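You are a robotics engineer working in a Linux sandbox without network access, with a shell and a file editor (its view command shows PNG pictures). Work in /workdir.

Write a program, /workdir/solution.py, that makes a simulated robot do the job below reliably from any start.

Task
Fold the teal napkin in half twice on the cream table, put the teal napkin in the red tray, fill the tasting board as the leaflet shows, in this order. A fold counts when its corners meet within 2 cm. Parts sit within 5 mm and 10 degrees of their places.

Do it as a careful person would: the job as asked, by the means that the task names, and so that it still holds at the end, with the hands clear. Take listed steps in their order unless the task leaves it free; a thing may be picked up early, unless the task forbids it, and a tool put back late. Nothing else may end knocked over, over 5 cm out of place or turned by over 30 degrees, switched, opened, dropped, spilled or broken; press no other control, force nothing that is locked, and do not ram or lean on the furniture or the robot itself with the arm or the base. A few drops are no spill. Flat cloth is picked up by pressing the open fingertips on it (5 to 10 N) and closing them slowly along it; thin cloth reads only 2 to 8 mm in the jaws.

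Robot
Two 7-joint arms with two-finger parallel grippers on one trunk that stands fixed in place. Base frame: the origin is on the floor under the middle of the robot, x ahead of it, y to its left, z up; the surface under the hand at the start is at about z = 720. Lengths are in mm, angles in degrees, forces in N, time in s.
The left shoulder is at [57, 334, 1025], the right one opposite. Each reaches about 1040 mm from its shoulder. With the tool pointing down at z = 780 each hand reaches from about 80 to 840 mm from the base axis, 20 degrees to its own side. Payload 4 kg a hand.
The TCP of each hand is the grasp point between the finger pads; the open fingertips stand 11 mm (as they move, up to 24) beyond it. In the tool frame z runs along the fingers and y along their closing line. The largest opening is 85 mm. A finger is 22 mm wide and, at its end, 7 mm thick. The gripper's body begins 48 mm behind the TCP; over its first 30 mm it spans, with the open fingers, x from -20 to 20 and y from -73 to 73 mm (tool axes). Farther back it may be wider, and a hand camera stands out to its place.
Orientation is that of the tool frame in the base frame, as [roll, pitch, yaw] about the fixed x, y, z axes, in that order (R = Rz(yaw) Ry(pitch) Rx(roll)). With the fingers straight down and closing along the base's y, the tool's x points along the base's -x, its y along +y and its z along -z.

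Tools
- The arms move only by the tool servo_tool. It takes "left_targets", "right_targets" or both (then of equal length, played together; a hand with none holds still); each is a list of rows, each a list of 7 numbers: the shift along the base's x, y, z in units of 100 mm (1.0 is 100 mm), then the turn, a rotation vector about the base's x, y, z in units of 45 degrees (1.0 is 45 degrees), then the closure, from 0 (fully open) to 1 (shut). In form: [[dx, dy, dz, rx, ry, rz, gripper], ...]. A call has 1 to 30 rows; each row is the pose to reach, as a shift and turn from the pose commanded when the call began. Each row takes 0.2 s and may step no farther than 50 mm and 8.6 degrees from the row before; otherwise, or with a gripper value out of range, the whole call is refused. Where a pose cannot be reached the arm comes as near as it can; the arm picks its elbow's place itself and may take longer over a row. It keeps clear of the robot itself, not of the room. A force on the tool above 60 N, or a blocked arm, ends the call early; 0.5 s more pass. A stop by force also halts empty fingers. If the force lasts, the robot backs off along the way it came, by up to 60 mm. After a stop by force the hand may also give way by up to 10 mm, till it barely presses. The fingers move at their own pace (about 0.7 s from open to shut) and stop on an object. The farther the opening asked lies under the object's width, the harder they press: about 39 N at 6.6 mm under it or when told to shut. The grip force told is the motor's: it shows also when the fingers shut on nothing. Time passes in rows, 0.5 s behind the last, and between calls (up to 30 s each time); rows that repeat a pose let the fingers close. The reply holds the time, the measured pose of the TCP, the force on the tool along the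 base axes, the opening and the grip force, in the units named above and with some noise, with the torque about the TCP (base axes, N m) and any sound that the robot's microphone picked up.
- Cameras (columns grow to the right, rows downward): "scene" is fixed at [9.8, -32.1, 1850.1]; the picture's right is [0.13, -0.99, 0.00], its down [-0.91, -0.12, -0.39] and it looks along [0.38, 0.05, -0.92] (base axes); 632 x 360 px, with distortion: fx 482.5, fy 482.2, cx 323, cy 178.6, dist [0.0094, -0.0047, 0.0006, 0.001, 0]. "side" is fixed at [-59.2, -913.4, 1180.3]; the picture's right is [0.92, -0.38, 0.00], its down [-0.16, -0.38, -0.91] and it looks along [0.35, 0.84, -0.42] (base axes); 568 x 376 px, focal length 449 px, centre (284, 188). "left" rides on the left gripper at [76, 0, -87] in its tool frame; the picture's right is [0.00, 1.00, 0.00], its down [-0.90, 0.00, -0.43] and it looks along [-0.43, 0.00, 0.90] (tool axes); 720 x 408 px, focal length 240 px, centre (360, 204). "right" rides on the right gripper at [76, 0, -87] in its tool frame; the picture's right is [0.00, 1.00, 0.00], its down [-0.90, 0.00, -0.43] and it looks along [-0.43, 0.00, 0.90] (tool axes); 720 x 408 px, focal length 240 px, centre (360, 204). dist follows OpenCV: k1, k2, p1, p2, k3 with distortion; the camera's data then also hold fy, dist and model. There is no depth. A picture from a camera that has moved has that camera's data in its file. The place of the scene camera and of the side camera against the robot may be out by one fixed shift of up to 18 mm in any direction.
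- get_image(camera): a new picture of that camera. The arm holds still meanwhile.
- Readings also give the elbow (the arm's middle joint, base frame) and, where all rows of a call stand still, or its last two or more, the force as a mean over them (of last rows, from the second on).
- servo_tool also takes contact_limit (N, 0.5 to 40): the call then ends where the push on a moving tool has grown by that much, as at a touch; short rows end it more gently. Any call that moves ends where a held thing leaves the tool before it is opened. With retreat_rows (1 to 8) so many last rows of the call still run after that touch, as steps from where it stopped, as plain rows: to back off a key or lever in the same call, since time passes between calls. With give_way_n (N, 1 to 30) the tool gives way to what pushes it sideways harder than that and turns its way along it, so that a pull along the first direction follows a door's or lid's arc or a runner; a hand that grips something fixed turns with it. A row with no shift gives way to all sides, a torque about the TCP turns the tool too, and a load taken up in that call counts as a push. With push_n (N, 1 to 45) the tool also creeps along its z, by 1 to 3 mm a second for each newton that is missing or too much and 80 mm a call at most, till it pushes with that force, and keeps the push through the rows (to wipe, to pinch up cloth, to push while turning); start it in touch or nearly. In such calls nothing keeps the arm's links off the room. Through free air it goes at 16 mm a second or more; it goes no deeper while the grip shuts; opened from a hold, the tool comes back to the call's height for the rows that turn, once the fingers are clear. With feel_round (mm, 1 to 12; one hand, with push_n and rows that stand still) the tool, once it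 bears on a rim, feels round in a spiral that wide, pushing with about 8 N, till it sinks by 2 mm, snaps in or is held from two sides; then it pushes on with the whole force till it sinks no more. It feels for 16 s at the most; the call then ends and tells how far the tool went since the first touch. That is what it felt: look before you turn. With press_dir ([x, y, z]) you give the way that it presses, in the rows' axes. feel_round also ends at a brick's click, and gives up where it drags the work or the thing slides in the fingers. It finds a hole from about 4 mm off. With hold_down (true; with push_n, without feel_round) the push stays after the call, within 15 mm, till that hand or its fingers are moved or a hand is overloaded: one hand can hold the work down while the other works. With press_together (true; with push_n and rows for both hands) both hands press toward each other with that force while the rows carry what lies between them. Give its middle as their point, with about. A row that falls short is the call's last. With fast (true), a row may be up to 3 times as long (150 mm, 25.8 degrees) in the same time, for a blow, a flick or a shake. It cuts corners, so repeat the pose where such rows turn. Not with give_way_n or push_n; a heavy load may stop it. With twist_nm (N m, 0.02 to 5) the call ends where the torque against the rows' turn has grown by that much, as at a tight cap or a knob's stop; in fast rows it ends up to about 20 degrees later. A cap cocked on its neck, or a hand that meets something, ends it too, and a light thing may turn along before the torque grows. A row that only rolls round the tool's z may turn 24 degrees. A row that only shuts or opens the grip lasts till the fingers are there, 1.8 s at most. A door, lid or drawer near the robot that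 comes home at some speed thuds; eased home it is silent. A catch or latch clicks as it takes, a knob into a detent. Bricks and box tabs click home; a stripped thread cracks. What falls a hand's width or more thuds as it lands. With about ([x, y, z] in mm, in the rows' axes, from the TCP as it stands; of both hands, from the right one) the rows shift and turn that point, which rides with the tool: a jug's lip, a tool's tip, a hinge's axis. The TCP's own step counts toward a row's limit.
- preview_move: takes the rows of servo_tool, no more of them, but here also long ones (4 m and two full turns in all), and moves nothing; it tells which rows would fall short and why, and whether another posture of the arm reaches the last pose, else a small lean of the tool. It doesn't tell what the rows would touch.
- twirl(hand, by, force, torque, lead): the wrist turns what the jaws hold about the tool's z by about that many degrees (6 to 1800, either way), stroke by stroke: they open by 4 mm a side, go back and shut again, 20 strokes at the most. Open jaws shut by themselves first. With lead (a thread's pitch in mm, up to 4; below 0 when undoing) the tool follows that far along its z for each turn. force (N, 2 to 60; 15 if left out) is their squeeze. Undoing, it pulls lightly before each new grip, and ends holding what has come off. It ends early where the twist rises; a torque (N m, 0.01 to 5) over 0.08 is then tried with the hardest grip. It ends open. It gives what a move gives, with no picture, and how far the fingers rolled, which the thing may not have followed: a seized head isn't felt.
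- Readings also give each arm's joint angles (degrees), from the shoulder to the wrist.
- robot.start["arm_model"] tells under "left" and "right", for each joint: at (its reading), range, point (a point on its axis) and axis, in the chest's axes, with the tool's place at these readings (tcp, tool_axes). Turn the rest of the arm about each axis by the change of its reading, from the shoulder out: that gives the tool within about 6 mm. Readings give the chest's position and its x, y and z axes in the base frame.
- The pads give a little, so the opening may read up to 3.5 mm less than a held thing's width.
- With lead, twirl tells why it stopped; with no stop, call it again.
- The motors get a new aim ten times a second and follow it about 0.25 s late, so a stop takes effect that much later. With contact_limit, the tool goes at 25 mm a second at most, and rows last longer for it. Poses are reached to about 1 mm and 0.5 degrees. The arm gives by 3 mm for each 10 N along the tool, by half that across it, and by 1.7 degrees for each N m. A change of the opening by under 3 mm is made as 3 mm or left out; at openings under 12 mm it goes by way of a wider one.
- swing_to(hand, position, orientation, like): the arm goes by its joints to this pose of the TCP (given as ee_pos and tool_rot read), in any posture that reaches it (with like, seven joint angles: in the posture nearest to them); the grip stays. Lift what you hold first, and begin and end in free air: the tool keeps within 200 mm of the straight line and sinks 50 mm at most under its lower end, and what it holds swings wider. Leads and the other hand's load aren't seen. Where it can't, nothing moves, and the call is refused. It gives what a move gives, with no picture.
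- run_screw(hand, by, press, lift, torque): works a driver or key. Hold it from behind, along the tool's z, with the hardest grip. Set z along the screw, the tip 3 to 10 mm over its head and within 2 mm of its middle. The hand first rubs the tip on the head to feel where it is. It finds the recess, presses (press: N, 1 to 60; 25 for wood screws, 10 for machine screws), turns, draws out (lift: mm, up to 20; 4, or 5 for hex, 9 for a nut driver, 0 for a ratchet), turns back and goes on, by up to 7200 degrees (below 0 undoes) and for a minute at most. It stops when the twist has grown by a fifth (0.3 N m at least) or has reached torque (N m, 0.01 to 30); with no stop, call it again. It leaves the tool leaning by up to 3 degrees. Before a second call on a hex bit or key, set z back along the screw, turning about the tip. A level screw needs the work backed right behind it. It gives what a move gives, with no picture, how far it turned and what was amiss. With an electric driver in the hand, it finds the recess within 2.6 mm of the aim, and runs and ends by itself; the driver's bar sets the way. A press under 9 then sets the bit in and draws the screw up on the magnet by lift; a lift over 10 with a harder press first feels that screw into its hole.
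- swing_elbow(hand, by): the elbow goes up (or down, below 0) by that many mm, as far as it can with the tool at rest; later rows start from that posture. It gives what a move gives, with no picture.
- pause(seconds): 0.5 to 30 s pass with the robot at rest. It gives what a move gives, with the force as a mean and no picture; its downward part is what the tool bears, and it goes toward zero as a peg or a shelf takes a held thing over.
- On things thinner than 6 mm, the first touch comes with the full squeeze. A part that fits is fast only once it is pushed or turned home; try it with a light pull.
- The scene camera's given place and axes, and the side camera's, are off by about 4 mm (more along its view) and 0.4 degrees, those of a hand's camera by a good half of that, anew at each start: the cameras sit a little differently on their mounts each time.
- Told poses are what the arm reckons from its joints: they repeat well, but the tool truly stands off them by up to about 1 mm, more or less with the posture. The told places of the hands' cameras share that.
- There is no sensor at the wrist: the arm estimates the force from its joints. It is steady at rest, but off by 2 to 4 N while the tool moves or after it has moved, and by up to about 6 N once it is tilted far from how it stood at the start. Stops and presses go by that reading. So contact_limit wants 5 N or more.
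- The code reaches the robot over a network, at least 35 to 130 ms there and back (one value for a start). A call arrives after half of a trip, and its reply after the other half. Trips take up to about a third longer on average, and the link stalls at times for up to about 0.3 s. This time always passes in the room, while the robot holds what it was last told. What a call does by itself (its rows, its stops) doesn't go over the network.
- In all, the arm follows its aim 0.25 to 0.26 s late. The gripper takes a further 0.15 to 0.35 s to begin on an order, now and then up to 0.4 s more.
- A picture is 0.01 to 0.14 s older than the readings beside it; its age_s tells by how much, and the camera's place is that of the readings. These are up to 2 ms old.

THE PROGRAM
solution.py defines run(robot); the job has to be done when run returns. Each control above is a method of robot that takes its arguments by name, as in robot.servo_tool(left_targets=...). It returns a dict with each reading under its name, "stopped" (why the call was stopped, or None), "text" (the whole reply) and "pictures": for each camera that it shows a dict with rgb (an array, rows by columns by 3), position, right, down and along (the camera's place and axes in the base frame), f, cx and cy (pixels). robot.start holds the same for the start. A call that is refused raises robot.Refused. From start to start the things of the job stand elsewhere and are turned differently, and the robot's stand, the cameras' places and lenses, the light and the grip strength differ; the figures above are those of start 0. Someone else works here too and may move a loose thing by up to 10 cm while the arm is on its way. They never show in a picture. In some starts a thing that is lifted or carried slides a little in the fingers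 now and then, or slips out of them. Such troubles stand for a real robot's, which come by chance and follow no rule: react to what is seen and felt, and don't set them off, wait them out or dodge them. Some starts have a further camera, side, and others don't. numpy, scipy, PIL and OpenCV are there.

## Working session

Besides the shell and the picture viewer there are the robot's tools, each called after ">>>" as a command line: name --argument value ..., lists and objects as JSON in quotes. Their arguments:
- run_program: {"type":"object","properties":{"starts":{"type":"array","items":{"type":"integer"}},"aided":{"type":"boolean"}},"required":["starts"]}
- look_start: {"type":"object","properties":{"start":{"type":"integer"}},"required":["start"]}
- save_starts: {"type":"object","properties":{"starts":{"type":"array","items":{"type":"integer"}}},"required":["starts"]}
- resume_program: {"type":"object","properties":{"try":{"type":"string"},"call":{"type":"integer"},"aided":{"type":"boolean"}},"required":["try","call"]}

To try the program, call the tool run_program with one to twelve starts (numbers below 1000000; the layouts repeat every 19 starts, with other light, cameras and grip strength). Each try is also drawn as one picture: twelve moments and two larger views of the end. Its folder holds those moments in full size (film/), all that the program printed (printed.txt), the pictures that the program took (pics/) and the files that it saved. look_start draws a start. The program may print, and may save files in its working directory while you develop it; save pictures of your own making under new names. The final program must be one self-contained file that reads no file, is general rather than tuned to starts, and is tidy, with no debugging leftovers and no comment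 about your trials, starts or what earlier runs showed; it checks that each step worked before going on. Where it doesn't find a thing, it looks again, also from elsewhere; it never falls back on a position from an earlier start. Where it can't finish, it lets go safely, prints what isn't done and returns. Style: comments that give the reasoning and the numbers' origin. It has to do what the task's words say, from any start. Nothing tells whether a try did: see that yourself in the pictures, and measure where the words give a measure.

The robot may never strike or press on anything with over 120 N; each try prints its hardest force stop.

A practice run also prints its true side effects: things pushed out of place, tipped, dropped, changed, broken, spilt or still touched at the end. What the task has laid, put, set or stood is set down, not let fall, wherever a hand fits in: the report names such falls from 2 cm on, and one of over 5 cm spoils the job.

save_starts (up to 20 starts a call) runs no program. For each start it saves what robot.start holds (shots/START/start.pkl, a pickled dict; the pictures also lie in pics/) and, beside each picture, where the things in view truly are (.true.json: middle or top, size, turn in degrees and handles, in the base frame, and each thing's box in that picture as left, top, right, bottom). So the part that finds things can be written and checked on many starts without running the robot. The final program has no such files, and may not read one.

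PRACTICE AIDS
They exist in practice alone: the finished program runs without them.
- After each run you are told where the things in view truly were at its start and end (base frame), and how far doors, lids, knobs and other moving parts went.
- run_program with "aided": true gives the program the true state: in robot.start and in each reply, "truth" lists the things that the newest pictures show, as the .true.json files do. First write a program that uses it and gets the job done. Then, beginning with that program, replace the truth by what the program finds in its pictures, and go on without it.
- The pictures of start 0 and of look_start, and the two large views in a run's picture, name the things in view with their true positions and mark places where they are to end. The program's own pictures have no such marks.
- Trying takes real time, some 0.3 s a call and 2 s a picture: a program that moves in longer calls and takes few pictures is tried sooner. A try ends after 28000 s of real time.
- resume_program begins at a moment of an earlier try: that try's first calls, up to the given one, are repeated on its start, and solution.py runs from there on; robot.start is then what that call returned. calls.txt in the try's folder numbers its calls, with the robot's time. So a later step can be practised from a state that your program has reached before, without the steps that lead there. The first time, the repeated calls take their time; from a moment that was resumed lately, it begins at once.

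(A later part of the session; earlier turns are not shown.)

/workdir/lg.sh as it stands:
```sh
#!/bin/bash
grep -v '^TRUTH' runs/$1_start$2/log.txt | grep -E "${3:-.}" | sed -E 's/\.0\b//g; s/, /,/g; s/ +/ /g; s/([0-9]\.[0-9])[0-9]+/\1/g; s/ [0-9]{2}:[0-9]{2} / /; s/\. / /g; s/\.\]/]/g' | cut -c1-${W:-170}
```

```bash
cd /workdir && cat src/f_napkin.py exp/e8.py exp/common.py
```

```text
class Napkin(Cloth):
    """Spreads the napkin, folds it twice and lays it in the tray."""

    def __init__(self, job):
        super().__init__(job)
        self.spot = None   # the square of free table on which it is to lie flat
        self.tail = None   # where a corner lies that is known to be a true one

    def choose_spot(self):
        """Chooses the square of table that has most room round it and is within both hands' reach.

        Tasters do not count, since they can be set aside. The far part is only laid down to be lifted again, so it
        may lie over the tray's rim.
        """
        room, cell, origin = self.room, 4.0, np.array([0.0, -620.0])
        grid = origin + cell * np.moveaxis(np.mgrid[0:270, 0:250], 0, -1)
        near = np.minimum(room.gap(grid, FLAVOURS), room.table_gap(grid) + 15)
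        far = np.minimum(room.gap(grid, FLAVOURS + ("tray",)), near + 70)
        # The gripper's body, 55 mm in radius, begins 105 mm above the table.
        aloft = room.gap(np.dstack([grid, np.full(grid.shape[:2], TABLE + 105)]), FLAVOURS) - 55
        xs, ys = np.meshgrid(room.near_edge + np.arange(160, 450, 8), np.arange(-340, 100, 8))
        centres, half = np.stack([xs.ravel(), ys.ravel()], 1), SIDE / 2
        across = np.linspace(-half, half, 21)

        def least(field, axes, xs, ys):
            points = centres[:, None] + np.stack(np.meshgrid(xs, ys), -1).reshape(-1, 2) @ axes
            cells = np.round((points - origin) / cell).astype(int)
            return field[cells[..., 0], cells[..., 1]].min(1)

        options = []
        for yaw in range(-25, 26, 5):
            axes = Box((0, 0), yaw, (SIDE, SIDE), 0).axes
            gap = np.min([least(near, axes, across[:13], across), least(far, axes, across[13:], across),
                          least(aloft, axes, across, [20 - half, half - 20])], axis=0)
            stretch = np.max([np.linalg.norm(centres + [half - 20, side * half] @ axes - self.arms.SHOULDER[hand][:2], axis=1)
                              for hand, side in zip(HANDS, (1, -1))], axis=0)
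            score = np.minimum(gap, 22) + 0.15 * gap + 0.1 * np.minimum(least(near, axes, across, across), 10) \
                - 0.1 * np.maximum(stretch - 660, 0) - 0.4 * np.maximum(stretch - 760, 0) \
                - 0.25 * abs(yaw) - 0.12 * np.maximum(470 - centres[:, 0], 0) - 0.01 * np.abs(centres[:, 1] + 40)
            options.append((score.max(), yaw, centres[np.argmax(score)], gap[np.argmax(score)]))
        _, yaw, centre, gap = max(options)
        self.spot = Box(centre, yaw, (SIDE, SIDE), 0)
        dbg.log('spot', centre, yaw, round(gap))  #D
        return gap  #D

    # ---- spreading

    def look_left(self, over, height=340.0):
        self.job.travel("left", self.job.camera_over("left", over, height, 180))
        return self.outline("left")

    def fan_out(self):
        """Trails the napkin from the right hand, so that the corner farthest from it lies free at the tail.

        Gives that corner and its distance from the grip.
        """
        spot = self.spot
        for twist in (0, 60, -60, 0):
            end = self.held_at("right", at(spot.place([-10, -260]), TABLE + 160), spot.yaw + 90 + twist)
            self.trail({"right": end}, -spot.axes[1], np.sqrt(2) * SIDE - 33, ramp=150)
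            held, outline = self.tips("right"), self.look_left(spot.place([-10, 20]))
            dbg.cloth('fan', outline, held)  #D
            tail = max(outline.corners, key=lambda c: norm(c.p - held[:2]), default=None)
            if tail is None:
                raise Setback("the napkin did not trail out")
            reach = norm(at(tail.p, TABLE) - held)
            # A sharp tail is folded along its diagonal, with its two hems on each other.
            if reach < 1.17 * SIDE or tail.angle > 72 and max(tail.lengths) > 60:
                break
            self.job.park("left")
        return tail, reach

    def open_out(self, corner, depth):
        """Starts from one corner, finds a neighbour of it, and trails the napkin flat by the two.

        Stretched between a corner and a place on a far hem, the cloth falls into two flaps of unequal size; the
        larger one stands out beyond the smaller, with the neighbour as a single layer.
        """
        spot = self.spot
        self.take_corner("right", corner, depth)
        tail, reach = self.fan_out()
        if reach < 1.17 * SIDE:
            # The grip is not on a true corner. The tail is one, so that is where to start.
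            end = spot.place([-10, -260])
            self.carry({"right": self.held_at("right", at(end, self.floor(end) + 20), spot.yaw + 90)}, step=20)
            self.let_go({"right": -30 * spot.axes[1]})
            self.tail = tail.p
            return
        # The hem on the robot's side is the better one: the larger flap then comes to lie on top.
        k = max((0, 1), key=lambda k: min(tail.lengths[k], 130) - 25 * np.sign(tail.legs[k] @ spot.axes[0]))
        hem, inward = tail.legs[k], perp(tail.legs[k]) * np.sign(perp(tail.legs[k]) @ tail.inward)
        place = tail.p + np.clip(tail.lengths[k] - 25, 40, 130) * hem + HEM_DEPTH * inward
        span = norm(place - tail.p - reach * unit(self.tips("right")[:2] - tail.p))
        pose = self.pinch_pose("left", place, bearing(inward))
        self.job.travel("left", pose.shifted(60 * UP))
        self.pinch("left", pose, bearing(inward))

        near = max(self.room.near_edge + 50, 280) - min(spot.place([0, y])[0] for y in (90, 90 - span))
        left, right = spot.place([near, 90]), spot.place([near, 90 - span])
        dbg.log('  hem', k, np.round(tail.lengths), 'span', round(span))  #D
        self.trail({"left": self.held_at("left", at(left, self.floor(left) + 12), spot.yaw - 90 + wrap(bearing(inward) - spot.yaw + 90) / 2),
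                    "right": self.held_at("right", at(right, self.floor(right) + 25), spot.yaw + 83)},
                   -spot.axes[0], 0.77 * SIDE, ramp=70)
        self.let_go({"left": -15 * spot.axes[0]})
        outline, held = self.look_left(spot.place([near + 180, -30])), self.tips("right")[:2]
        dbg.cloth('tent', outline, self.tips("right"))  #D
        found = [c for c in outline.corners if 0.7 * SIDE < norm(c.p - held) < 1.07 * SIDE and abs(c.angle - 85) < 30
                 and spot.local(c.p)[0] > near + 130]
        if not found:
            raise Setback("no second corner shows")
        neighbour = min(found, key=lambda c: abs(c.angle - 90) + c.misses(held) - 0.5 * spot.local(c.p)[0])
        self.take_corner("left", neighbour, CORNER_DEPTH, spot.yaw + 90 - bearing(neighbour.p - held))
        self.lay_flat(1, (CORNER_DEPTH, depth))

    def lay_flat(self, sign, depths):
        """Trails the napkin onto the spot by the two corners that the hands hold: away from the robot if sign is 1."""
        spot, ends, wipes = self.spot, {}, {}
        for hand, side, depth in zip(HANDS, (1, -1), depths):
            # The ridge takes up about 6 mm of the top hem on either side.
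            inset, outward = depth / np.sqrt(2), np.array([sign, side])
            end = spot.place(outward * (SIDE / 2 - inset - np.array([0, 6])))
            wipes[hand] = 18 * sign * spot.axes[0]
            ends[hand] = self.held_at(hand, at(end, self.floor(end) + 2), bearing(-outward @ spot.axes))
        self.trail(ends, sign * spot.axes[0], SIDE - 20, ramp=100 if sign > 0 else 60)
        dbg.truth('trailed', 'scene')  #D
        self.let_go(wipes)

    def neighbours(self, outline):
        """The two corners that are most surely the ends of one hem, the left hand's first; or None."""
        pairs = []
        for a in outline.corners:
            for b in outline.corners:
                way = self.spot.axes @ (a.p - b.p)
                faults = [abs(a.angle - 90), abs(b.angle - 90), a.misses(b.p), b.misses(a.p)]
                if way[1] > 0 and SIDE - 50 < norm(way) < SIDE + 18 and max(faults) < 25:
                    short = sum(max(60 - length, 0) for length in a.lengths + b.lengths)
                    cost = sum(faults) + abs(norm(way) - SIDE) + 0.3 * short + 0.3 * abs(bearing(way) - 90)
                    pairs.append((cost, a, b))
        return min(pairs, key=lambda pair: pair[0])[1:] if pairs and outline.area > 0.55 * SIDE ** 2 else None

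    def spread(self):
        """Works until the napkin lies flat; gives its outline."""
        for attempt in range(8):
            outline = self.look()
            if outline.middle_line(self.spot):
                return outline
            dbg.limit()  #D
            pair = self.neighbours(outline)
            tail, self.tail = self.tail is not None and outline.corner_near(self.tail, 25), None
            try:
                if pair:
                    left, right = pair
                    turn = wrap(self.spot.yaw + 90 - bearing(left.p - right.p))
                    self.take_corner("right", right, CORNER_DEPTH, turn)
                    self.take_corner("left", left, CORNER_DEPTH, turn)
                    self.lay_flat(np.sign(perp(left.p - right.p) @ (outline.centre - left.p)), (CORNER_DEPTH,) * 2)
                else:
                    # A true corner is sharp, has straight legs and stands far out of the heap.
                    self.open_out(tail or max(outline.corners, key=lambda c: min(min(c.lengths), 30) + norm(c.p - outline.centre)
                                              - 1.5 * max(abs(c.angle - 72) - 18, 0) + 0.2 * c.p[1]), TIP_DEPTH)
            except Setback as why:
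                dbg.log('SETBACK', why)  #D
                self.put_down(self.spot.centre)
        raise GiveUp("the napkin would not lie flat")

    # ---- folding

    def fold(self, grips, way, end, length):
        """Pinches the fold's line at `grips`, lifts it so that both halves hang alike, and lays them down together.

        The fold comes to lie across `way` at the place `end`.
        """
        ends, middle = {}, (grips["left"].p + grips["right"].p) / 2
        across = unit((grips["left"].p - grips["right"].p)[:2])
        span, turn = norm(grips["left"].p - grips["right"].p) + 4, wrap(bearing(way) + 90 - bearing(across), 180)
        for hand, side in zip(HANDS, (1, -1)):
            pose, out = grips[hand], side * heading(bearing(across) + turn)
            ends[hand] = pose.but(p=at(end + out * span / 2, middle[2] + LOOP), yaw=pose.yaw + turn, opening=0.0,
                                  lean=-out * norm(pose.lean) * (span < SIDE / 2))
        self.trail(ends, way, length)
        dbg.truth('down', 'scene')  #D
        self.let_go({hand: 45 * way for hand in HANDS})

    def first_fold(self, outline):
        left, right = outline.middle_line(self.spot)
        across, grips = unit(left - right), {}
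        for hand, place in (("right", right + HEM_DEPTH * across), ("left", left - HEM_DEPTH * across)):
            grips[hand] = self.pinch_pose(hand, place, bearing(across))
            self.job.travel(hand, grips[hand].shifted(60 * UP))
            self.pinch(hand, grips[hand], bearing(across))
        self.centre = (left + right) / 2
        self.fold(grips, self.spot.axes[0], self.spot.place([50, 0]), SIDE / 2 - 18)

    def oblong(self, height=400.0, yaw=-90.0):
        """The rectangle round the folded napkin, its first axis the longer."""
        outline = self.look(height, yaw, TABLE + 4)
        box = outline.rectangle()
        if box.size[0] < box.size[1]:
            box = Box(box.centre, box.yaw + 90, box.size[::-1], 0)
        return box, outline

    def slide(self, box, centre, turn):
        """Presses the wide-open fingertips on the folded napkin, which then slides and turns with them as a whole."""
        yaw = self.arms.allowed_yaw("right", box.centre, box.yaw + 90, 180, -130 - turn / 2)
        pose = Pose(at(box.centre, TABLE + tip_reach(FULL_OPEN) + 3), yaw)
        self.job.travel("right", pose.shifted(16 * UP))
        self.arms.move({"right": pose.shifted(-8 * UP)}, step=4, contact_limit=5)
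        now = self.arms.pose("right")
        self.arms.move({"right": now.but(p=at(centre, now.p[2]), yaw=now.yaw + turn)}, step=20, push_n=5, press_dir=[0, 0, -1])
        self.job.go({"right": self.arms.pose("right").shifted(60 * UP)})
        self.centre = centre

    def second_fold(self):
        box, outline = self.oblong(yaw=-180)
        # The hands can only work side by side, so the long way must lie along x; the first fold's loop goes to the left.
        centre = self.spot.place([np.clip(450 - self.spot.centre[0], self.room.near_edge + 175 - self.spot.centre[0], 0), 0])
        self.slide(box, centre, wrap(-box.yaw, 180) % 180)
        box, outline = self.oblong()
        way = heading(wrap(box.yaw, 180))
        across, grips = perp(way), {}
        for hand, side, depth in (("right", -1, HEM_DEPTH + 3), ("left", 1, HEM_DEPTH + 9)):
            # The hands are 11 cm apart: their cameras face outwards and they lean apart by 13 degrees.
            place = outline.edge_towards(box.centre, side * across) - side * depth * across
            pose = Pose(at(place, TABLE + 2), bearing(way) + side * 270, -13 * side * across, PINCH_OPENING + 2)
            grips[hand] = pose.but(p=pose.p - TIP * pose.axes[:, 2])
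            self.job.travel(hand, grips[hand].shifted(at(100 * side * across, 150)))
            self.job.go({hand: grips[hand].shifted(40 * UP)})
            self.pinch(hand, grips[hand], bearing(across))
        self.fold(grips, way, box.centre + 70 * way, SIDE / 2 - 15)
        self.job.go({hand: self.arms.pose(hand).shifted(at(120 * side * across, 80)) for hand, side in zip(HANDS, (1, -1))})
def best_yaw(a,job,name,p,opening):
    mid=a.middle_yaw('left',p)
    return max((min(job.room.hand_gap(Pose(p,y,opening=opening),[name]),15)-0.02*abs(y-a.yaw['left']),y) for y in mid+np.arange(-130,131,10))
def aside(a,job,name,spot):
    room=job.room; a.picture('scene'); c=np.array(a.thing(name+' taster')['centre'][:2])
    g=np.stack(np.meshgrid(room.near_edge+np.arange(50,400,10),np.arange(100,480,10)),-1).reshape(-1,2).astype(float)
    score=np.minimum(room.gap(g,[name]),62)+np.minimum(spot.distance(g)-130,0)-0.01*np.linalg.norm(g-c,axis=1)+np.minimum(room.things['board'].centre[1]+200-g[:,1],0)
    d=g[np.argmax(score)]; g1,y=best_yaw(a,job,name,at(c,763),72); pose=Pose(at(c,763),y,opening=72)
    job.travel('left',pose.shifted(70*UP)); a.picture('left'); c=np.array(a.thing(name+' taster')['centre'][:2]); pose=pose.but(p=at(c,763)); job.travel('left',pose,without=[name],step=25)
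    a.move({'left':pose.but(opening=45.5)},rest=3); w=a.width('left'),a.squeeze('left')
    g2,y=best_yaw(a,job,name,at(d,763),64); end=Pose(at(d,768),y,opening=45.5)
    job.travel('left',end,below=45,load_radius=28,without=[name],step=30); a.picture('left')
    s=a.move({'left':end.shifted(-8*UP)},step=3,contact_limit=5); z=a.pose('left').p[2]
    a.move({'left':a.pose('left').but(opening=66)},rest=2); a.move({'left':a.pose('left').shifted(70*UP)}); room.things[name].centre=d
    log('aside',name,c,d,round(g1),round(g2),w,z,a.reply['clock'])
def run(robot):
    a=X(robot); home(a); dbg.cap=215
    for l,r in (([400,330,1050],[450,-400,1050]),([400,130,1050],[450,-230,1050])):
        a.move({'left':Pose(l,90),'right':Pose(r,-90)}); a.picture('left'); a.picture('right')
    room=true_room(a.truth); job=Job(a,room); n=Napkin(job); b=room.things['board'].centre; rk=room.things['rack']
    job.park('right')
    for xy,h,yaw in ((b,230,90),(b,230,180),(b,230,35),(rk.centre-[70,0],250,35)):
        job.travel('left',job.camera_over('left',xy,h,yaw)); a.picture('left')
    log('TRUTH',a.reply['clock'],a.truth)
    n.centre=np.array(a.thing('teal napkin')['centre'][:2]); n.choose_spot()
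    for f in sorted(FLAVOURS,key=lambda f:-room.things[f].centre[1]):
        if n.spot.distance(room.things[f].centre)<70: aside(a,job,f,n.spot)
    try:
        o=n.spread(); log('FLAT',a.reply['clock'],time.strftime('%M:%S'))
        n.first_fold(o); n.second_fold(); n.oblong(300)
    except (GiveUp,Limit) as e: log('GIVEUP',repr(e))
    log('END',a.reply['clock'],time.strftime('%M:%S'))

import time,os,glob
class Limit(Exception): pass
class Dbg:
    a=None; cap=1e9
    def log(s,*a):
        with open('log.txt','a') as f: print(*a,file=f)
    def limit(s):
        if s.a.reply['clock']>s.cap: raise Limit()
    def own(s):
        n=s.a.truth.get('teal napkin'); return n and np.array(n['own_corners'])
    def truth(s,tag,cam=None):
        if not s.a.aided: 
            s.log(s.a.reply['clock'],tag); return
        if cam: s.a.picture(cam)
        o=s.own(); d=lambda i,j:round(norm(o[i]-o[j])); n=s.a.truth['teal napkin']
        s.log(s.a.reply['clock'],'#%d'%s.a.n,tag,o.astype(int).tolist(),'d',d(0,1),d(1,2),d(2,3),d(3,0),'x',d(0,2),d(1,3),'top',n['top_z'],'open',n['lies_open'])
    def cloth(s,tag,o,held=None):
        s.truth(tag)
        if o.area: s.log('    area %.2f'%(o.area/SIDE**2),o.whole,o.rectangle().size.round(),[(c.p.round().tolist(),round(c.angle),np.round(c.lengths).tolist())+(() if held is None else (round(norm(at(c.p,TABLE)-held)),)) for c in o.corners if c.angle<125])
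dbg=Dbg(); log=dbg.log
class X(Arms):
    def __init__(s,robot):
        super().__init__(robot); s.truth={}; s.keep(robot.start); s.aided=bool(s.truth); dbg.a=s; s.n=0
    def keep(s,r):
        if r.get('truth'):
            s.all=r['truth']
            for t in r['truth']: s.truth[t['name']]=t
    def call(s,tool,**k):
        r=super().call(tool,**k); s.keep(r); s.n+=1
        if r['stopped'] and 'contact_limit' not in k: log('STOP',tool,r['stopped'])
        odd=[l[:170] for l in r['text'].split('\n') if 'short' in l or 'sound' in l or 'heard' in l]
        if odd: log('TEXT',r['clock'],odd)
        return r
    def picture(s,c):
        r=s.robot.get_image(camera=c); s.keep(r); s.n+=1
        return View(r['pictures'][c], s.width(c) if c in HANDS else None)
    def thing(s,name): return s.truth.get(name)
    def st(s,h,tag=''):
        p=s.pose(h); log(f"{tag} t={s.reply['clock']} {h} p={p.p} yaw={p.yaw:.1f} lean={p.lean.round(1)} F={s.force(h)} w={s.width(h)} q={np.round(s.reply[h+'_joint angles']).tolist()}")
def home(a):
    r=a.call('swing_to',hand='left',position=[340,330,1050],orientation=[180,0,-90],like=[0,20,-10,90,5,70,80]); a.unwrap_yaw('left')
def start_no(): return int(os.getcwd().split('start')[-1])
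def true_room(T):
    room=Room(); tb=T['cream table']['top']; room.near_edge=tb[0]-305
    pos=lambda n:T[n].get('centre',T[n].get('top'))
    room.things['tray']=Box(pos('red tray'),T['red tray']['yaw'],(210,210),20,10)
    room.things['board']=Box((tb[0]-175,tb[1]+325),0,(96,245),20)
    if 'garnish rack' in T: room.things['rack']=Box(pos('garnish rack'),T['garnish rack']['yaw']+90,(50,275),95)
    else: room.things['rack']=Box(np.array(pos('table number')[:2])+120*heading(T['table number']['yaw']+180),T['table number']['yaw']+90,(50,275),95)
    room.things['leaflet']=Box(pos('tasting leaflet') if 'tasting leaflet' in T else (tb[0]+194,tb[1]+390),0,(193,420),265)
    for n in('vanilla','strawberry','chocolate'):
        if n+' taster' in T: room.things[n]=Box(pos(n+' taster'),0,(0,0),60,25)
    return room
```

```bash
cd /workdir && for s in 5 18 2; do echo "=== $s"; W=230 ./lg.sh 024 $s; done
```

```text
=== 5
spot [442 -52] -10 20
aside strawberry [423 85] [420 460] 15 14 (48,20.3) 763.9 40.2
45.8 #29 look [[556,-10,721],[589,-93,721],[606,-191,728],[436,-125,723]] d 89 100 182 166 x 188 156 top 782 open 0.2
 area 0.2 True [209 163] [([557,-13],78,[59,54]),([438,-126],106,[34,29]),([608,-197],82,[23,83]),([607,-38],101,[54,74])]
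 pinch right [564.7 -26.1 744.6] -68 [0 0] w 2.1 39.9
78.2 #39 hang [[452,66,1173],[474,45,910],[447,119,764],[462,104,908]] d 265 166 146 268 x 412 60 top 1175 open 0.1
87.7 #42 fan [[384,-322,900],[402,-221,720],[416,35,721],[417,-162,725]] d 207 256 197 239 x 401 61 top 900 open 0.3
 area 0.6 True [620 164] [([418,34],85,[114,124],378),([308,-582],15,[68,322],328),([361,-520],102,[99,23],268)]
 pinch left [367 -38.8 744.7] 136 [-0 -0] w 1.5 41.2
 hem 0 [114 124] span 303
104.6 #50 hang [[579,-307,1008],[625,-90,802],[634,49,929],[610,-150,757]] d 303 188 264 298 x 369 76 top 1008 open 0.2
116.7 #55 tent [[298,-258,794],[506,-75,721],[398,122,721],[548,-148,725]] d 286 225 309 282 x 400 84 top 794 open 0.4
 area 0.5 False [300 310] [([400,120],94,[73,194],380),([339,81],99,[29,72],331),([551,-148],97,[168,204],272)]
 pinch left [ 525.7 -139.4 744.8] 160 [0 0] w 1.2 37.5
134.2 #64 hang [[224,-164,1059],[189,-167,783],[246,129,757],[269,131,1025]] d 278 303 269 300 x 421 392 top 1059 open 0.1
139.5 #66 trailed [[567,-225,747],[279,-173,721],[322,135,721],[607,74,721]] d 294 311 291 303 x 436 411 top 748 open 0.9
156.7 #73 look [[571,-228,739],[280,-173,721],[322,134,721],[619,74,721]] d 297 310 303 306 x 440 419 top 739 open 0.9
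 area 0.9 True [310 315] [([323,133],90,[283,268]),([283,-172],101,[286,208]),([575,-228],50,[34,34]),([623,78],59,[28,298])]
FLAT 156.7 35:02
 pinch right [ 437.8 -182.7 744.8] -97 [-0 0] w 1.5 41.5
 pinch left [473.5 88.8 744.4] 82 [0 0] w 2.1 40.4
183 #86 hang [[271,-191,763],[273,-174,752],[328,126,749],[350,93,764]] d 20 305 42 295 x 322 278 top 901 open 0.1
186.3 #88 down [[366,-210,722],[338,-191,721],[382,118,721],[452,89,721]] d 34 312 76 311 x 328 302 top 755 open 0.5
198.2 #93 look [[370,-213,722],[342,-194,721],[385,114,721],[452,88,721]] d 34 311 72 312 x 327 303 top 748 open 0.5
 area 0.5 True [320 172] [([539,86],90,[59,59]),([386,111],89,[273,138]),([344,-191],109,[29,243]),([375,-211],116,[127,17]),([507,-222],59,[29,131])]
209.4 #99 look [[600,-107,722],[584,-137,721],[276,-121,721],[294,-51,721]] d 34 308 72 311 x 324 302 top 748 open 0.5
 area 0.5 True [169 317] [([291,35],91,[59,68]),([281,-119],91,[278,139]),([581,-134],111,[29,248]),([601,30],55,[29,131])]
 pinch right [ 440.2 -123.6 746.4] -273 [ 1 13] w 1.5 34.1
 pinch left [446.1 10.1 746.2] 267 [ -1 -13] w 1.5 36.8
246 #116 hang [[372,16,721],[319,-115,749],[318,-124,746],[308,35,721]] d 144 10 161 67 x 152 153 top 902 open 0.1
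249.5 #118 down [[386,-2,721],[387,-126,721],[373,-141,721],[353,69,726]] d 124 21 211 78 x 140 198 top 760 open 0.3
271.9 #130 look [[386,-2,721],[388,-126,721],[374,-141,721],[353,69,726]] d 124 21 211 78 x 140 198 top 759 open 0.3
 area 0.3 True [179 242] [([356,70],97,[33,39]),([361,8],86,[19,24]),([377,-138],92,[153,138]),([532,-139],86,[163,153]),([394,100],110,[29,124])]
END 271.9 41:54
=== 18
spot [466 -92] -5 24
aside vanilla [418 81] [490 200] 15 15 (48.4,17.9) 764.4 41.6
48.2 #29 look [[484,67,721],[494,-44,721],[479,-130,721],[398,-29,721]] d 111 87 129 129 x 197 97 top 777 open 0.2
 area 0.2 True [190 165] [([482,68],69,[39,49]),([409,26],107,[79,18]),([346,-34],110,[39,79]),([387,-125],95,[87,24]),([478,-132],87,[24,88]),([531,17],99,[49,17])]
 pinch right [488.1 51 744.3] -76 [ 0 -0] w 2 36.5
70.7 #39 hang [[466,29,1169],[486,120,893],[449,63,756],[493,63,890]] d 291 153 141 282 x 415 58 top 1169 open 0.1
80.2 #42 fan [[432,-362,893],[450,-144,724],[467,-42,722],[479,-189,721]] d 276 103 147 248 x 365 54 top 893 open 0.3
 area 0.5 True [172 516] [([468,-43],86,[108,94],348),([364,-61],112,[148,107],338),([391,-551],30,[25,322],259),([391,-574],16,[63,32],278)]
99.3 #51 look [[450,-372,742],[450,-145,724],[467,-42,722],[479,-189,721]] d 228 104 147 186 x 331 53 top 759 open 0.3
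 area 0.3 True [313 170] [([363,-59],111,[173,104]),([432,-359],95,[19,74]),([455,-356],12,[24,14]),([466,-43],86,[104,94])]
 pinch right [457.1 -56.7 744.6] -128 [-0 -0] w 1.6 37.3
121.8 #61 hang [[417,37,761],[430,54,891],[466,25,1165],[526,149,903]] d 132 278 296 211 x 407 136 top 1165 open 0.1
131.4 #64 fan [[406,-51,724],[392,-152,742],[432,-367,890],[503,-167,724]] d 104 264 269 151 x 358 113 top 890 open 0.2
 area 0.3 False [529 130] [([507,-168],87,[39,79],253),([484,-127],92,[59,38],278),([410,-56],48,[83,49],335),([385,-578],27,[17,109],282)]
151.1 #73 look [[406,-51,724],[392,-152,742],[428,-392,721],[501,-165,722]] d 104 244 238 148 x 342 112 top 774 open 0.2
 area 0.2 True [317 124] [([421,-380],95,[23,34]),([470,-348],122,[44,24]),([501,-165],95,[33,79]),([481,-128],93,[69,29]),([407,-54],47,[127,44])]
 pinch right [409.1 -72.8 743.2] -86 [0 0] w 2.9 36.9
173.4 #83 hang [[465,22,1163],[475,18,920],[503,112,770],[446,49,910]] d 243 179 164 255 x 405 44 top 1171 open 0.1
182.7 #86 fan [[432,-370,888],[417,-260,722],[503,-22,721],[419,-194,726]] d 200 253 191 240 x 392 66 top 895 open 0.3
 area 0.5 False [593 136] [([510,-26],66,[38,67],369)]
193.5 #90 hang [[483,31,1163],[500,21,919],[460,103,767],[488,19,910]] d 245 177 168 253 x 403 15 top 1169 open 0.0
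202.8 #93 fan [[450,-362,889],[414,-293,727],[445,-20,721],[395,-261,726]] d 180 275 246 199 x 381 37 top 895 open 0.3
 area 0.4 False [611 133] [([445,-22],87,[158,34],366)]
 pinch left [ 378 -134.5 744.8] 143 [-0 0] w 2 37.2
 hem 0 [158 34] span 259
220 #101 hang [[582,-292,997],[600,-59,843],[603,44,882],[577,-157,752]] d 280 110 241 280 x 356 136 top 1002 open 0.2
231.9 #106 tent [[296,-267,760],[454,-55,721],[400,104,721],[449,-133,724]] d 267 168 242 207 x 387 78 top 767 open 0.4
 area 0.5 False [363 231] [([398,105],90,[122,218],368),([480,-205],125,[129,202],187)]
SETBACK no second corner shows
252.3 #115 look [[565,-37,722],[457,-47,721],[395,107,721],[452,-122,720]] d 108 166 236 141 x 223 75 top 763 open 0.3
 area 0.3 True [169 281] [([302,21],113,[88,120]),([474,-193],97,[19,73]),([557,-38],10,[22,39]),([393,107],90,[119,191])]
GIVEUP Limit()
END 252.3 41:36
=== 2
spot [526 -76] 0 33
aside strawberry [594 84] [530 460] 15 14 (48.4,16.7) 763.2 49.5
55.7 #29 look [[565,52,721],[595,-68,721],[599,-140,721],[452,-46,721]] d 124 72 174 150 x 195 145 top 787 open 0.2
 area 0.2 True [192 164] [([435,-56],98,[24,122]),([512,-153],115,[84,29]),([597,-141],78,[54,87]),([613,23],106,[53,79]),([563,52],78,[58,54])]
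 pinch right [569.1 36.4 744.2] -69 [0 0] w 1.9 20.6
82.4 #39 hang [[515,45,1161],[480,43,900],[504,96,770],[524,40,920]] d 263 142 161 241 x 394 48 top 1181 open 0.0
91.8 #42 fan [[516,-349,886],[471,-216,721],[540,-32,723],[575,-224,721]] d 217 197 195 215 x 357 104 top 904 open 0.3
 area 0.4 False [152 526] [([540,-33],85,[69,79],343),([469,-39],100,[113,69],340),([423,-166],105,[59,44],251),([575,-225],88,[49,24],203)]
111 #51 look [[531,-358,721],[472,-215,721],[540,-32,723],[575,-224,721]] d 155 195 195 141 x 326 103 top 774 open 0.3
 area 0.3 True [147 332] [([472,-35],105,[116,63]),([422,-160],100,[83,43]),([469,-339],109,[54,23]),([546,-366],103,[29,23]),([571,-349],116,[64,29]),([569,-224],109,[59,19]),([537,-30],84,[64,69])]
 pinch right [527.8 -42.5 744.3] -133 [-0 -0] w 1.9 27.4
132.6 #61 hang [[541,150,756],[465,50,877],[513,54,1170],[477,73,906]] d 174 297 267 180 x 426 39 top 1170 open 0.0
142.1 #64 fan [[545,29,732],[460,-188,721],[517,-339,894],[487,-211,722]] d 233 237 216 247 x 403 35 top 894 open 0.2
 area 0.3 False [586 106] [([557,-6],104,[18,35],368),([547,34],53,[29,29],404)]
152.9 #68 hang [[502,94,742],[487,-22,876],[515,55,1169],[480,3,911]] d 178 304 266 193 x 429 44 top 1169 open 0.0
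162.1 #71 fan [[488,15,724],[515,-197,720],[517,-337,895],[487,-190,721]] d 214 224 230 205 x 392 29 top 895 open 0.3
 area 0.4 False [133 582] [([523,-45],102,[53,25],332),([488,15],81,[29,34],386),([560,-256],117,[143,29],184)]
174.8 #76 hang [[541,28,747],[508,159,893],[513,57,1169],[562,110,907]] d 199 294 272 181 x 424 74 top 1169 open 0.0
184 #79 fan [[545,-33,722],[498,-120,728],[516,-336,894],[544,-213,721]] d 99 273 214 180 x 350 104 top 894 open 0.2
 area 0.4 False [528 115] [([588,-90],101,[69,24],302),([544,-33],85,[29,69],344)]
203.4 #88 look [[545,-33,722],[499,-120,728],[531,-396,745],[544,-213,721]] d 99 278 185 180 x 364 104 top 763 open 0.3
 area 0.3 True [118 363] [([530,-400],70,[32,39]),([585,-86],105,[67,24]),([543,-30],84,[28,68])]
 pinch right [540.9 -48.2 744.1] -101 [ 0 -0] w 1.6 27.7
226.1 #98 hang [[516,42,1152],[479,105,911],[529,131,768],[563,125,908]] d 252 154 144 262 x 394 86 top 1168 open 0.1
236.1 #101 fan [[517,-352,880],[502,-182,735],[575,2,727],[590,-112,750]] d 224 198 117 283 x 390 113 top 891 open 0.2
 area 0.4 False [574 118] [([596,-119],119,[24,238],280),([571,3],51,[18,61],378),([475,-124],88,[29,59],268),([483,-200],121,[44,23],212)]
247.4 #105 hang [[530,50,1156],[482,48,902],[449,108,768],[473,137,901]] d 259 150 138 275 x 401 89 top 1165 open 0.1
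256.9 #108 fan [[531,-344,879],[484,-196,732],[470,-12,730],[506,-135,762]] d 214 185 132 241 x 369 71 top 890 open 0.2
 area 0.4 False [568 125] [([462,-8],54,[101,107],369)]
269.7 #113 hang [[502,50,1152],[541,121,914],[597,71,774],[557,52,902]] d 251 159 135 256 x 390 72 top 1170 open 0.1
278.9 #116 fan [[502,-344,879],[471,-255,733],[613,-36,730],[564,-151,748]] d 174 261 126 241 x 360 140 top 891 open 0.3
 area 0.4 False [542 143] [([615,-31],71,[24,113],358),([485,-151],92,[18,134],246)]
298.4 #125 look [[482,-346,722],[471,-256,733],[614,-36,731],[563,-153,747]] d 91 262 129 211 x 337 139 top 781 open 0.3
 area 0.3 True [330 140] [([485,-146],106,[19,134]),([477,-338],10,[27,28]),([516,-347],121,[29,24]),([549,-356],111,[59,34]),([613,-25],62,[48,118])]
GIVEUP Limit()
END 298.4 42:50
```

```bash
cd /workdir && ls runs; ls runs/024_start5 runs/024_start5/pics | head -80; cat mont.py tr.py ld.py
```

```text
002_start0
003_start12
003_start14
004_start12
004_start16
005_start0
006_start14
007_start14
008_start14
009_start12
009_start14
010_start12
010_start14
010_start16
010_start18
010_start2
010_start6
011_start1
011_start10
011_start12
011_start14
011_start15
011_start16
011_start18
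011_start2
011_start6
011_start7
012_start10
012_start18
012_start2
012_start7
013_start12
014_start12
015_start12
016_start12
017_start12
018_start12
019_start12
020_start12
021_start12
022_start12
023_start0
023_start1
023_start10
023_start12
023_start14
023_start15
023_start16
023_start18
023_start2
023_start5
023_start6
023_start7
024_start0
024_start10
024_start12
024_start14
024_start16
024_start18
024_start2
024_start3
024_start5
024_start6
024_start7
024_start8
runs/024_start5:
calls.txt
film
film.png
log.txt
pics
printed.txt
solution.py

runs/024_start5/pics:
000_left.json
000_left.png
000_right.json
000_right.png
000_scene.json
000_scene.png
000_side.json
000_side.png
004_left.json
004_left.png
005_right.json
005_right.png
007_left.json
007_left.png
008_right.json
008_right.png
012_left.json
012_left.png
014_left.json
014_left.png
017_left.json
017_left.png
019_left.json
019_left.png
020_scene.json
020_scene.png
022_left.json
022_left.png
027_left.json
027_left.png
035_right.json
035_right.png
038_right.json
038_right.png
048_scene.json
048_scene.png
052_left.json
052_left.png
063_scene.json
063_scene.png
069_left.json
069_left.png
072_left.json
072_left.png
081_scene.json
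081_scene.png
083_scene.json
083_scene.png
089_right.json
089_right.png
091_right.json
091_right.png
107_scene.json
107_scene.png
109_scene.json
109_scene.png
115_right.json
115_right.png
122_right.json
122_right.png
142_scene.json
142_scene.png
144_scene.json
144_scene.png
153_right.json
153_right.png
155_right.json
155_right.png
157_right.json
157_right.png
import sys,cv2,numpy as np,glob
def mont(files,out,cols=2,w=640):
    ims=[]
    for f in files:
        im=cv2.imread(f) if isinstance(f,str) else f
        im=cv2.resize(im,(w,int(im.shape[0]*w/im.shape[1])),interpolation=cv2.INTER_AREA)
        if isinstance(f,str): cv2.putText(im,f.split('/')[-1][:-4],(4,14),0,0.45,(0,0,255),1)
        ims.append(im)
    h=max(i.shape[0] for i in ims)
    ims=[np.pad(i,((0,h-i.shape[0]),(0,0),(0,0))) for i in ims]
    while len(ims)%cols: ims.append(ims[0]*0)
    cv2.imwrite(out,np.vstack([np.hstack(ims[k:k+cols]) for k in range(0,len(ims),cols)]))
if __name__=='__main__':
    mont(sys.argv[3:],'/workdir/view/m.png',int(sys.argv[1]),int(sys.argv[2]))
import json,glob
def truth(i):
    d={}
    for f in sorted(glob.glob(f'/workdir/shots/{i}/pics/*.true.json')):
        for t in json.load(open(f))['things']:
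            k=(t['name'],tuple(t.get('centre',t.get('top'))))
            d[k]=t
    return list(d.values())
import json, cv2, numpy as np
import solution as S
def load(f,opening=None):
    f=f[:-4] if f.endswith('.png') else f
    c=json.load(open(f+'.json')); c['rgb']=cv2.imread(f+'.png')[...,::-1].copy()
    return S.View(c,opening)
```

```bash
cd /workdir && for s in 6 7 8 10 12 14; do echo "=== $s"; W=150 ./lg.sh 024 $s 'fan|tent|FLAT|SETB|GIVE|hem|trailed|down|STOP|TEXT'; done
```

```text
=== 6
99.1 #52 fan [[464,-299,891],[459,-100,721],[463,26,722],[454,-131,721]] d 262 126 157 239 x 366 31 top 891 open 0.2
 hem 0 [163 64] span 259
126.7 #65 tent [[299,-207,761],[490,14,721],[449,85,721],[487,-39,721]] d 295 82 130 255 x 331 53 top 761 open 0.4
SETBACK no second corner shows
177.5 #87 fan [[467,-129,724],[487,-113,721],[448,-353,828],[501,-221,721]] d 26 266 178 98 x 248 109 top 889 open 0.1
SETBACK the fingers shut on no cloth
GIVEUP Limit()
=== 7
99 #44 fan [[439,-337,886],[441,-192,721],[516,17,721],[446,-145,748]] d 220 222 179 237 x 398 54 top 894 open 0.3
 hem 0 [114 129] span 329
SETBACK the napkin slipped from the fingers
174.3 #75 fan [[450,-30,722],[481,-146,721],[441,-331,890],[465,-157,721]] d 120 254 244 128 x 345 19 top 890 open 0.2
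225 #97 fan [[441,-334,889],[485,-129,734],[390,22,721],[409,-105,722]] d 261 179 128 285 x 397 81 top 889 open 0.2
245.7 #104 fan [[454,-327,888],[418,-113,750],[387,-40,723],[389,-151,721]] d 257 84 111 251 x 338 56 top 888 open 0.2
GIVEUP Limit()
=== 8
86.6 #52 fan [[365,-365,900],[342,-219,721],[382,10,721],[362,-220,726]] d 232 232 231 227 x 416 21 top 900 open 0.2
 hem 1 [ 29 104] span 327
SETBACK the napkin slipped from the fingers
169.9 #82 fan [[434,-331,787],[404,-353,832],[395,-176,725],[401,-371,846]] d 58 207 230 79 x 171 23 top 911 open 0.1
226.1 #104 fan [[319,17,730],[406,-202,721],[365,-369,889],[378,-235,720]] d 236 240 216 259 x 420 43 top 889 open 0.2
245.9 #111 fan [[301,-58,731],[386,-187,721],[384,-360,890],[403,-252,734]] d 155 242 191 219 x 351 68 top 890 open 0.2
GIVEUP Limit()
=== 10
63.7 #32 fan [[500,-447,889],[459,-323,721],[507,-90,721],[521,-328,721]] d 213 238 238 207 x 395 62 top 899 open 0.3
 hem 1 [ 78 139] span 275
97.2 #45 tent [[398,-373,760],[628,-236,721],[429,-1,722],[546,-168,733]] d 271 308 204 254 x 375 107 top 770 open 0.4
SETBACK the fingers shut on no cloth
162.2 #75 fan [[452,-163,734],[494,-234,725],[500,-450,889],[508,-244,737]] d 83 271 256 99 x 330 21 top 889 open 0.2
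213.1 #97 fan [[500,-458,888],[530,-236,755],[523,-153,721],[484,-219,730]] d 261 90 77 287 x 348 55 top 889 open 0.2
GIVEUP Limit()
=== 12
SETBACK the fingers shut on no cloth
107.1 #43 fan [[320,-290,894],[362,-158,721],[418,71,724],[367,-114,720]] d 222 236 192 252 x 411 44 top 894 open 0.3
SETBACK the fingers shut on no cloth
SETBACK the fingers shut on no cloth
200 #81 fan [[281,-219,910],[301,-183,723],[406,-70,721],[355,-157,721]] d 191 154 101 212 x 271 60 top 919 open 0.2
219.9 #88 fan [[289,-323,901],[302,-275,721],[365,-49,727],[369,-172,721]] d 187 235 123 248 x 333 123 top 917 open 0.2
GIVEUP Limit()
=== 14
62.5 #32 fan [[470,-419,885],[430,-244,721],[469,-94,724],[530,-209,722]] d 243 155 130 273 x 363 106 top 892 open 0.3
113.3 #54 fan [[525,-55,722],[464,-225,721],[470,-415,892],[491,-261,723]] d 181 256 230 209 x 402 45 top 892 open 0.3
 hem 0 [149 34] span 277
140 #67 tent [[427,-12,721],[408,-97,721],[280,-342,763],[547,-229,721]] d 87 280 293 248 x 364 192 top 763 open 0.6
SETBACK the fingers shut on no cloth
213.4 #97 fan [[469,-357,763],[439,-356,741],[525,-274,721],[507,-204,721]] d 37 120 72 163 x 109 168 top 891 open 0.1
GIVEUP Limit()
```

```bash
cd /workdir && python3 mont.py 3 520 runs/024_start5/pics/{035_right,048_scene,052_left,063_scene,069_left,081_scene,083_scene,091_right,107_scene,109_scene,115_right,122_right,142_scene,144_scene,157_right}.png
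```

```text
(no output)
```

View /workdir/view/m.png

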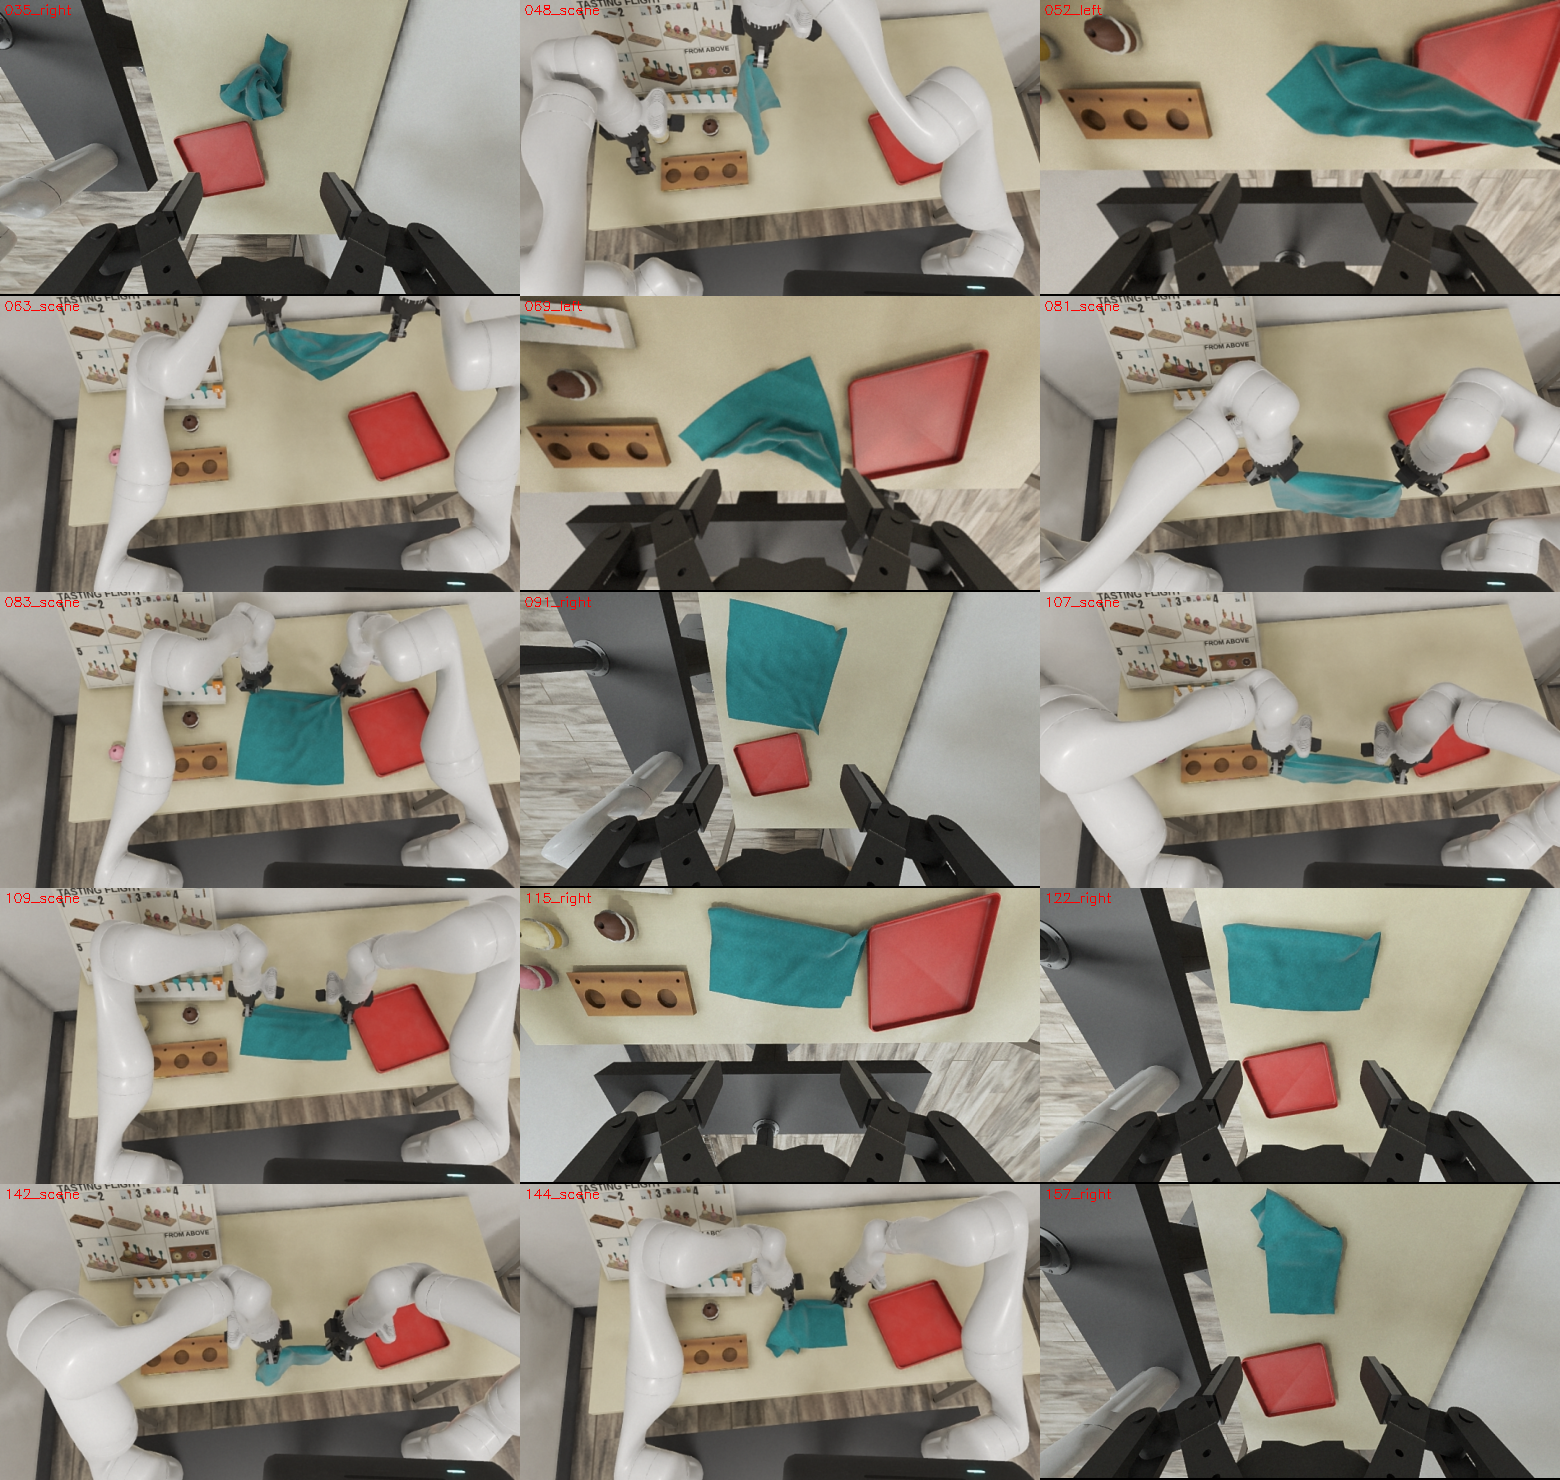

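```bash
cd /workdir && for s in 7 8 10 14; do echo "=== $s"; W=200 ./lg.sh 024 $s | awk '/SETBACK/{print; exit} {print}' | tail -8; done; echo == 12;  W=200 ./lg.sh 024 12 | head -14; for s in 7 8 10 14; do ls runs/024_start$s/pics | grep png | tail -n +12 | head -12 | tr '\n' ' '; echo; done
```

```text
=== 7
 pinch right [508.1 -35.4 744.4] -89 [0 0] w 2.2 34.7
89.8 #41 hang [[474,56,1159],[433,47,906],[488,112,766],[452,126,913]] d 256 164 152 257 x 397 82 top 1172 open 0.1
99 #44 fan [[439,-337,886],[441,-192,721],[516,17,721],[446,-145,748]] d 220 222 179 237 x 398 54 top 894 open 0.3
 area 0.5 False [605 168] [([520,19],86,[114,129],382)]
 pinch left [441.5 -23.6 744.4] 109 [-0 -0] w 1.1 28.5
 hem 0 [114 129] span 329
115.7 #52 hang [[582,-328,994],[596,-92,806],[631,76,925],[606,-160,762]] d 302 209 288 287 x 413 82 top 1002 open 0.2
SETBACK the napkin slipped from the fingers
=== 8
 area 0.2 True [211 162] [([287,-105],99,[49,74]),([307,-222],106,[28,64]),([417,-242],83,[34,28]),([500,-102],98,[44,89]),([456,-66],86,[54,44])]
 pinch right [459.2 -80 744.8] -85 [-0 -0] w 2.1 44.6
77.2 #49 hang [[401,28,1174],[334,90,898],[390,118,761],[375,51,903]] d 291 151 158 273 x 423 57 top 1174 open 0.1
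86.6 #52 fan [[365,-365,900],[342,-219,721],[382,10,721],[362,-220,726]] d 232 232 231 227 x 416 21 top 900 open 0.2
 area 0.3 True [602 111] [([385,9],88,[29,104],394),([310,-594],16,[89,197],296)]
 pinch left [422.4 -62.8 744.6] 218 [0 0] w 0.8 39.7
 hem 1 [ 29 104] span 327
SETBACK the napkin slipped from the fingers
=== 10
 area 0.5 False [567 144] [([509,-90],84,[78,139],378),([430,-324],115,[23,39],206)]
 pinch left [ 547.5 -199.6 745.8] 209 [10 6] w 2 38.2
 hem 1 [ 78 139] span 275
85.2 #40 hang [[684,-374,998],[683,-234,747],[701,-44,905],[701,-161,833]] d 287 248 137 270 x 343 114 top 1007 open 0.2
97.2 #45 tent [[398,-373,760],[628,-236,721],[429,-1,722],[546,-168,733]] d 271 308 204 254 x 375 107 top 770 open 0.4
 area 0.4 False [278 310] [([429,-0],89,[44,249],360),([630,-236],98,[164,149],262)]
 pinch left [ 595.5 -228.2 746.3] 169 [18 -4] w 0 30.1
SETBACK the fingers shut on no cloth
=== 14
 area 0.5 False [580 137] [([553,-78],118,[34,39],370),([525,-54],90,[149,34],385)]
 pinch left [ 456.8 -159.3 746.1] 139 [ 0 -0] w 1.3 5.2
 hem 0 [149 34] span 277
128.1 #62 hang [[553,-30,821],[560,-78,850],[566,-342,1000],[570,-219,727]] d 57 304 299 212 x 360 187 top 1000 open 0.1
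140 #67 tent [[427,-12,721],[408,-97,721],[280,-342,763],[547,-229,721]] d 87 280 293 248 x 364 192 top 763 open 0.6
 area 0.6 False [300 306] [([287,-10],108,[48,74],319),([549,-230],98,[248,288],287)]
 pinch left [ 521.8 -219 745.8] 159 [ 3 -1] w 0 15.1
SETBACK the fingers shut on no cloth
== 12
spot [400 -28] -15 22
41.8 #19 look [[462,109,721],[499,0,721],[499,-73,721],[361,-4,721]] d 115 73 154 152 x 186 138 top 774 open 0.2
 area 0.2 True [202 160] [([461,106],78,[39,57]),([330,-15],95,[116,64]),([416,-95],124,[83,109]),([497,-78],84,[49,83]),([516,83],91,[56,102])]
 pinch right [498 78.7 745.2] -163 [0 0] w 0.7 0.6
SETBACK the fingers shut on no cloth
70 #30 look [[474,110,721],[502,-3,721],[498,-76,721],[361,-4,721]] d 116 73 155 161 x 188 141 top 769 open 0.2
 area 0.2 True [199 164] [([330,-16],95,[104,74]),([413,-97],120,[84,29]),([496,-81],85,[49,88]),([523,74],95,[54,39]),([474,107],86,[43,54])]
 pinch right [478.2 92.6 744.6] -77 [0 0] w 1.9 8.8
97.5 #40 hang [[420,90,1168],[423,79,884],[432,148,747],[418,97,884]] d 284 154 147 284 x 425 19 top 1168 open 0.0
107.1 #43 fan [[320,-290,894],[362,-158,721],[418,71,724],[367,-114,720]] d 222 236 192 252 x 411 44 top 894 open 0.3
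 area 0.4 True [601 124] [([418,68],85,[64,104],392),([355,55],124,[128,59],370),([224,-514],60,[18,17],302)]
 pinch left [382.6 44 744.8] 103 [ 0 -0] w 0 15.3
SETBACK the fingers shut on no cloth
145.9 #57 look [[408,-49,735],[372,-164,745],[399,57,723],[393,-119,748]] d 121 224 178 73 x 107 50 top 763 open 0.2
020_left.png 021_scene.png 023_left.png 031_left.png 040_right.png 042_right.png 053_scene.png 057_left.png 067_scene.png 080_right.png 082_right.png 092_scene.png 
019_left.png 020_scene.png 022_left.png 027_left.png 032_scene.png 034_left.png 039_left.png 046_right.png 049_right.png 059_scene.png 063_left.png 087_right.png 
019_left.png 023_right.png 026_right.png 036_scene.png 040_left.png 051_scene.png 058_left.png 060_left.png 078_right.png 080_right.png 082_right.png 092_scene.png 
019_left.png 023_right.png 026_right.png 036_scene.png 040_left.png 050_right.png 052_right.png 055_right.png 065_scene.png 069_left.png 079_scene.png 085_left.png 
```

```bash
cd /workdir && python3 mont.py 3 520 runs/024_start7/pics/{057_left,067_scene}.png runs/024_start8/pics/063_left.png runs/024_start10/pics/{040_left,058_left,060_left}.png runs/024_start14/pics/{069_left,085_left}.png runs/024_start18/pics/$(ls runs/024_start18/pics | grep 'left.png' | tail -1) ; grep -n "" runs/024_start14/calls.txt | sed -n '70,76p;86,96p' | cut -c1-200; grep -n "" runs/024_start10/calls.txt | sed -n '60,68p' | cut -c1-200
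```

```text
70:70 144.4 s servo_tool
71:71 146.0 s servo_tool
72:72 149.1 s servo_tool
73:73 150.1 s servo_tool
74:74 151.8 s servo_tool
75:75 153.6 s servo_tool
76:76 158.1 s servo_tool
86:86 179.3 s get_image
87:87 180.5 s servo_tool
88:88 182.0 s servo_tool
89:89 189.9 s servo_tool
90:90 191.5 s servo_tool
91:91 192.7 s servo_tool
92:92 199.2 s servo_tool
93:93 204.0 s servo_tool
94:94 204.0 s get_image
95:95 209.5 s servo_tool
96:96 213.4 s servo_tool
60:60 129.6 s get_image
61:61 131.0 s servo_tool
62:62 131.1 s get_image
63:63 135.1 s servo_tool
64:64 135.2 s get_image
65:65 136.5 s servo_tool
66:66 138.0 s servo_tool
67:67 140.8 s servo_tool
68:68 141.8 s servo_tool
```

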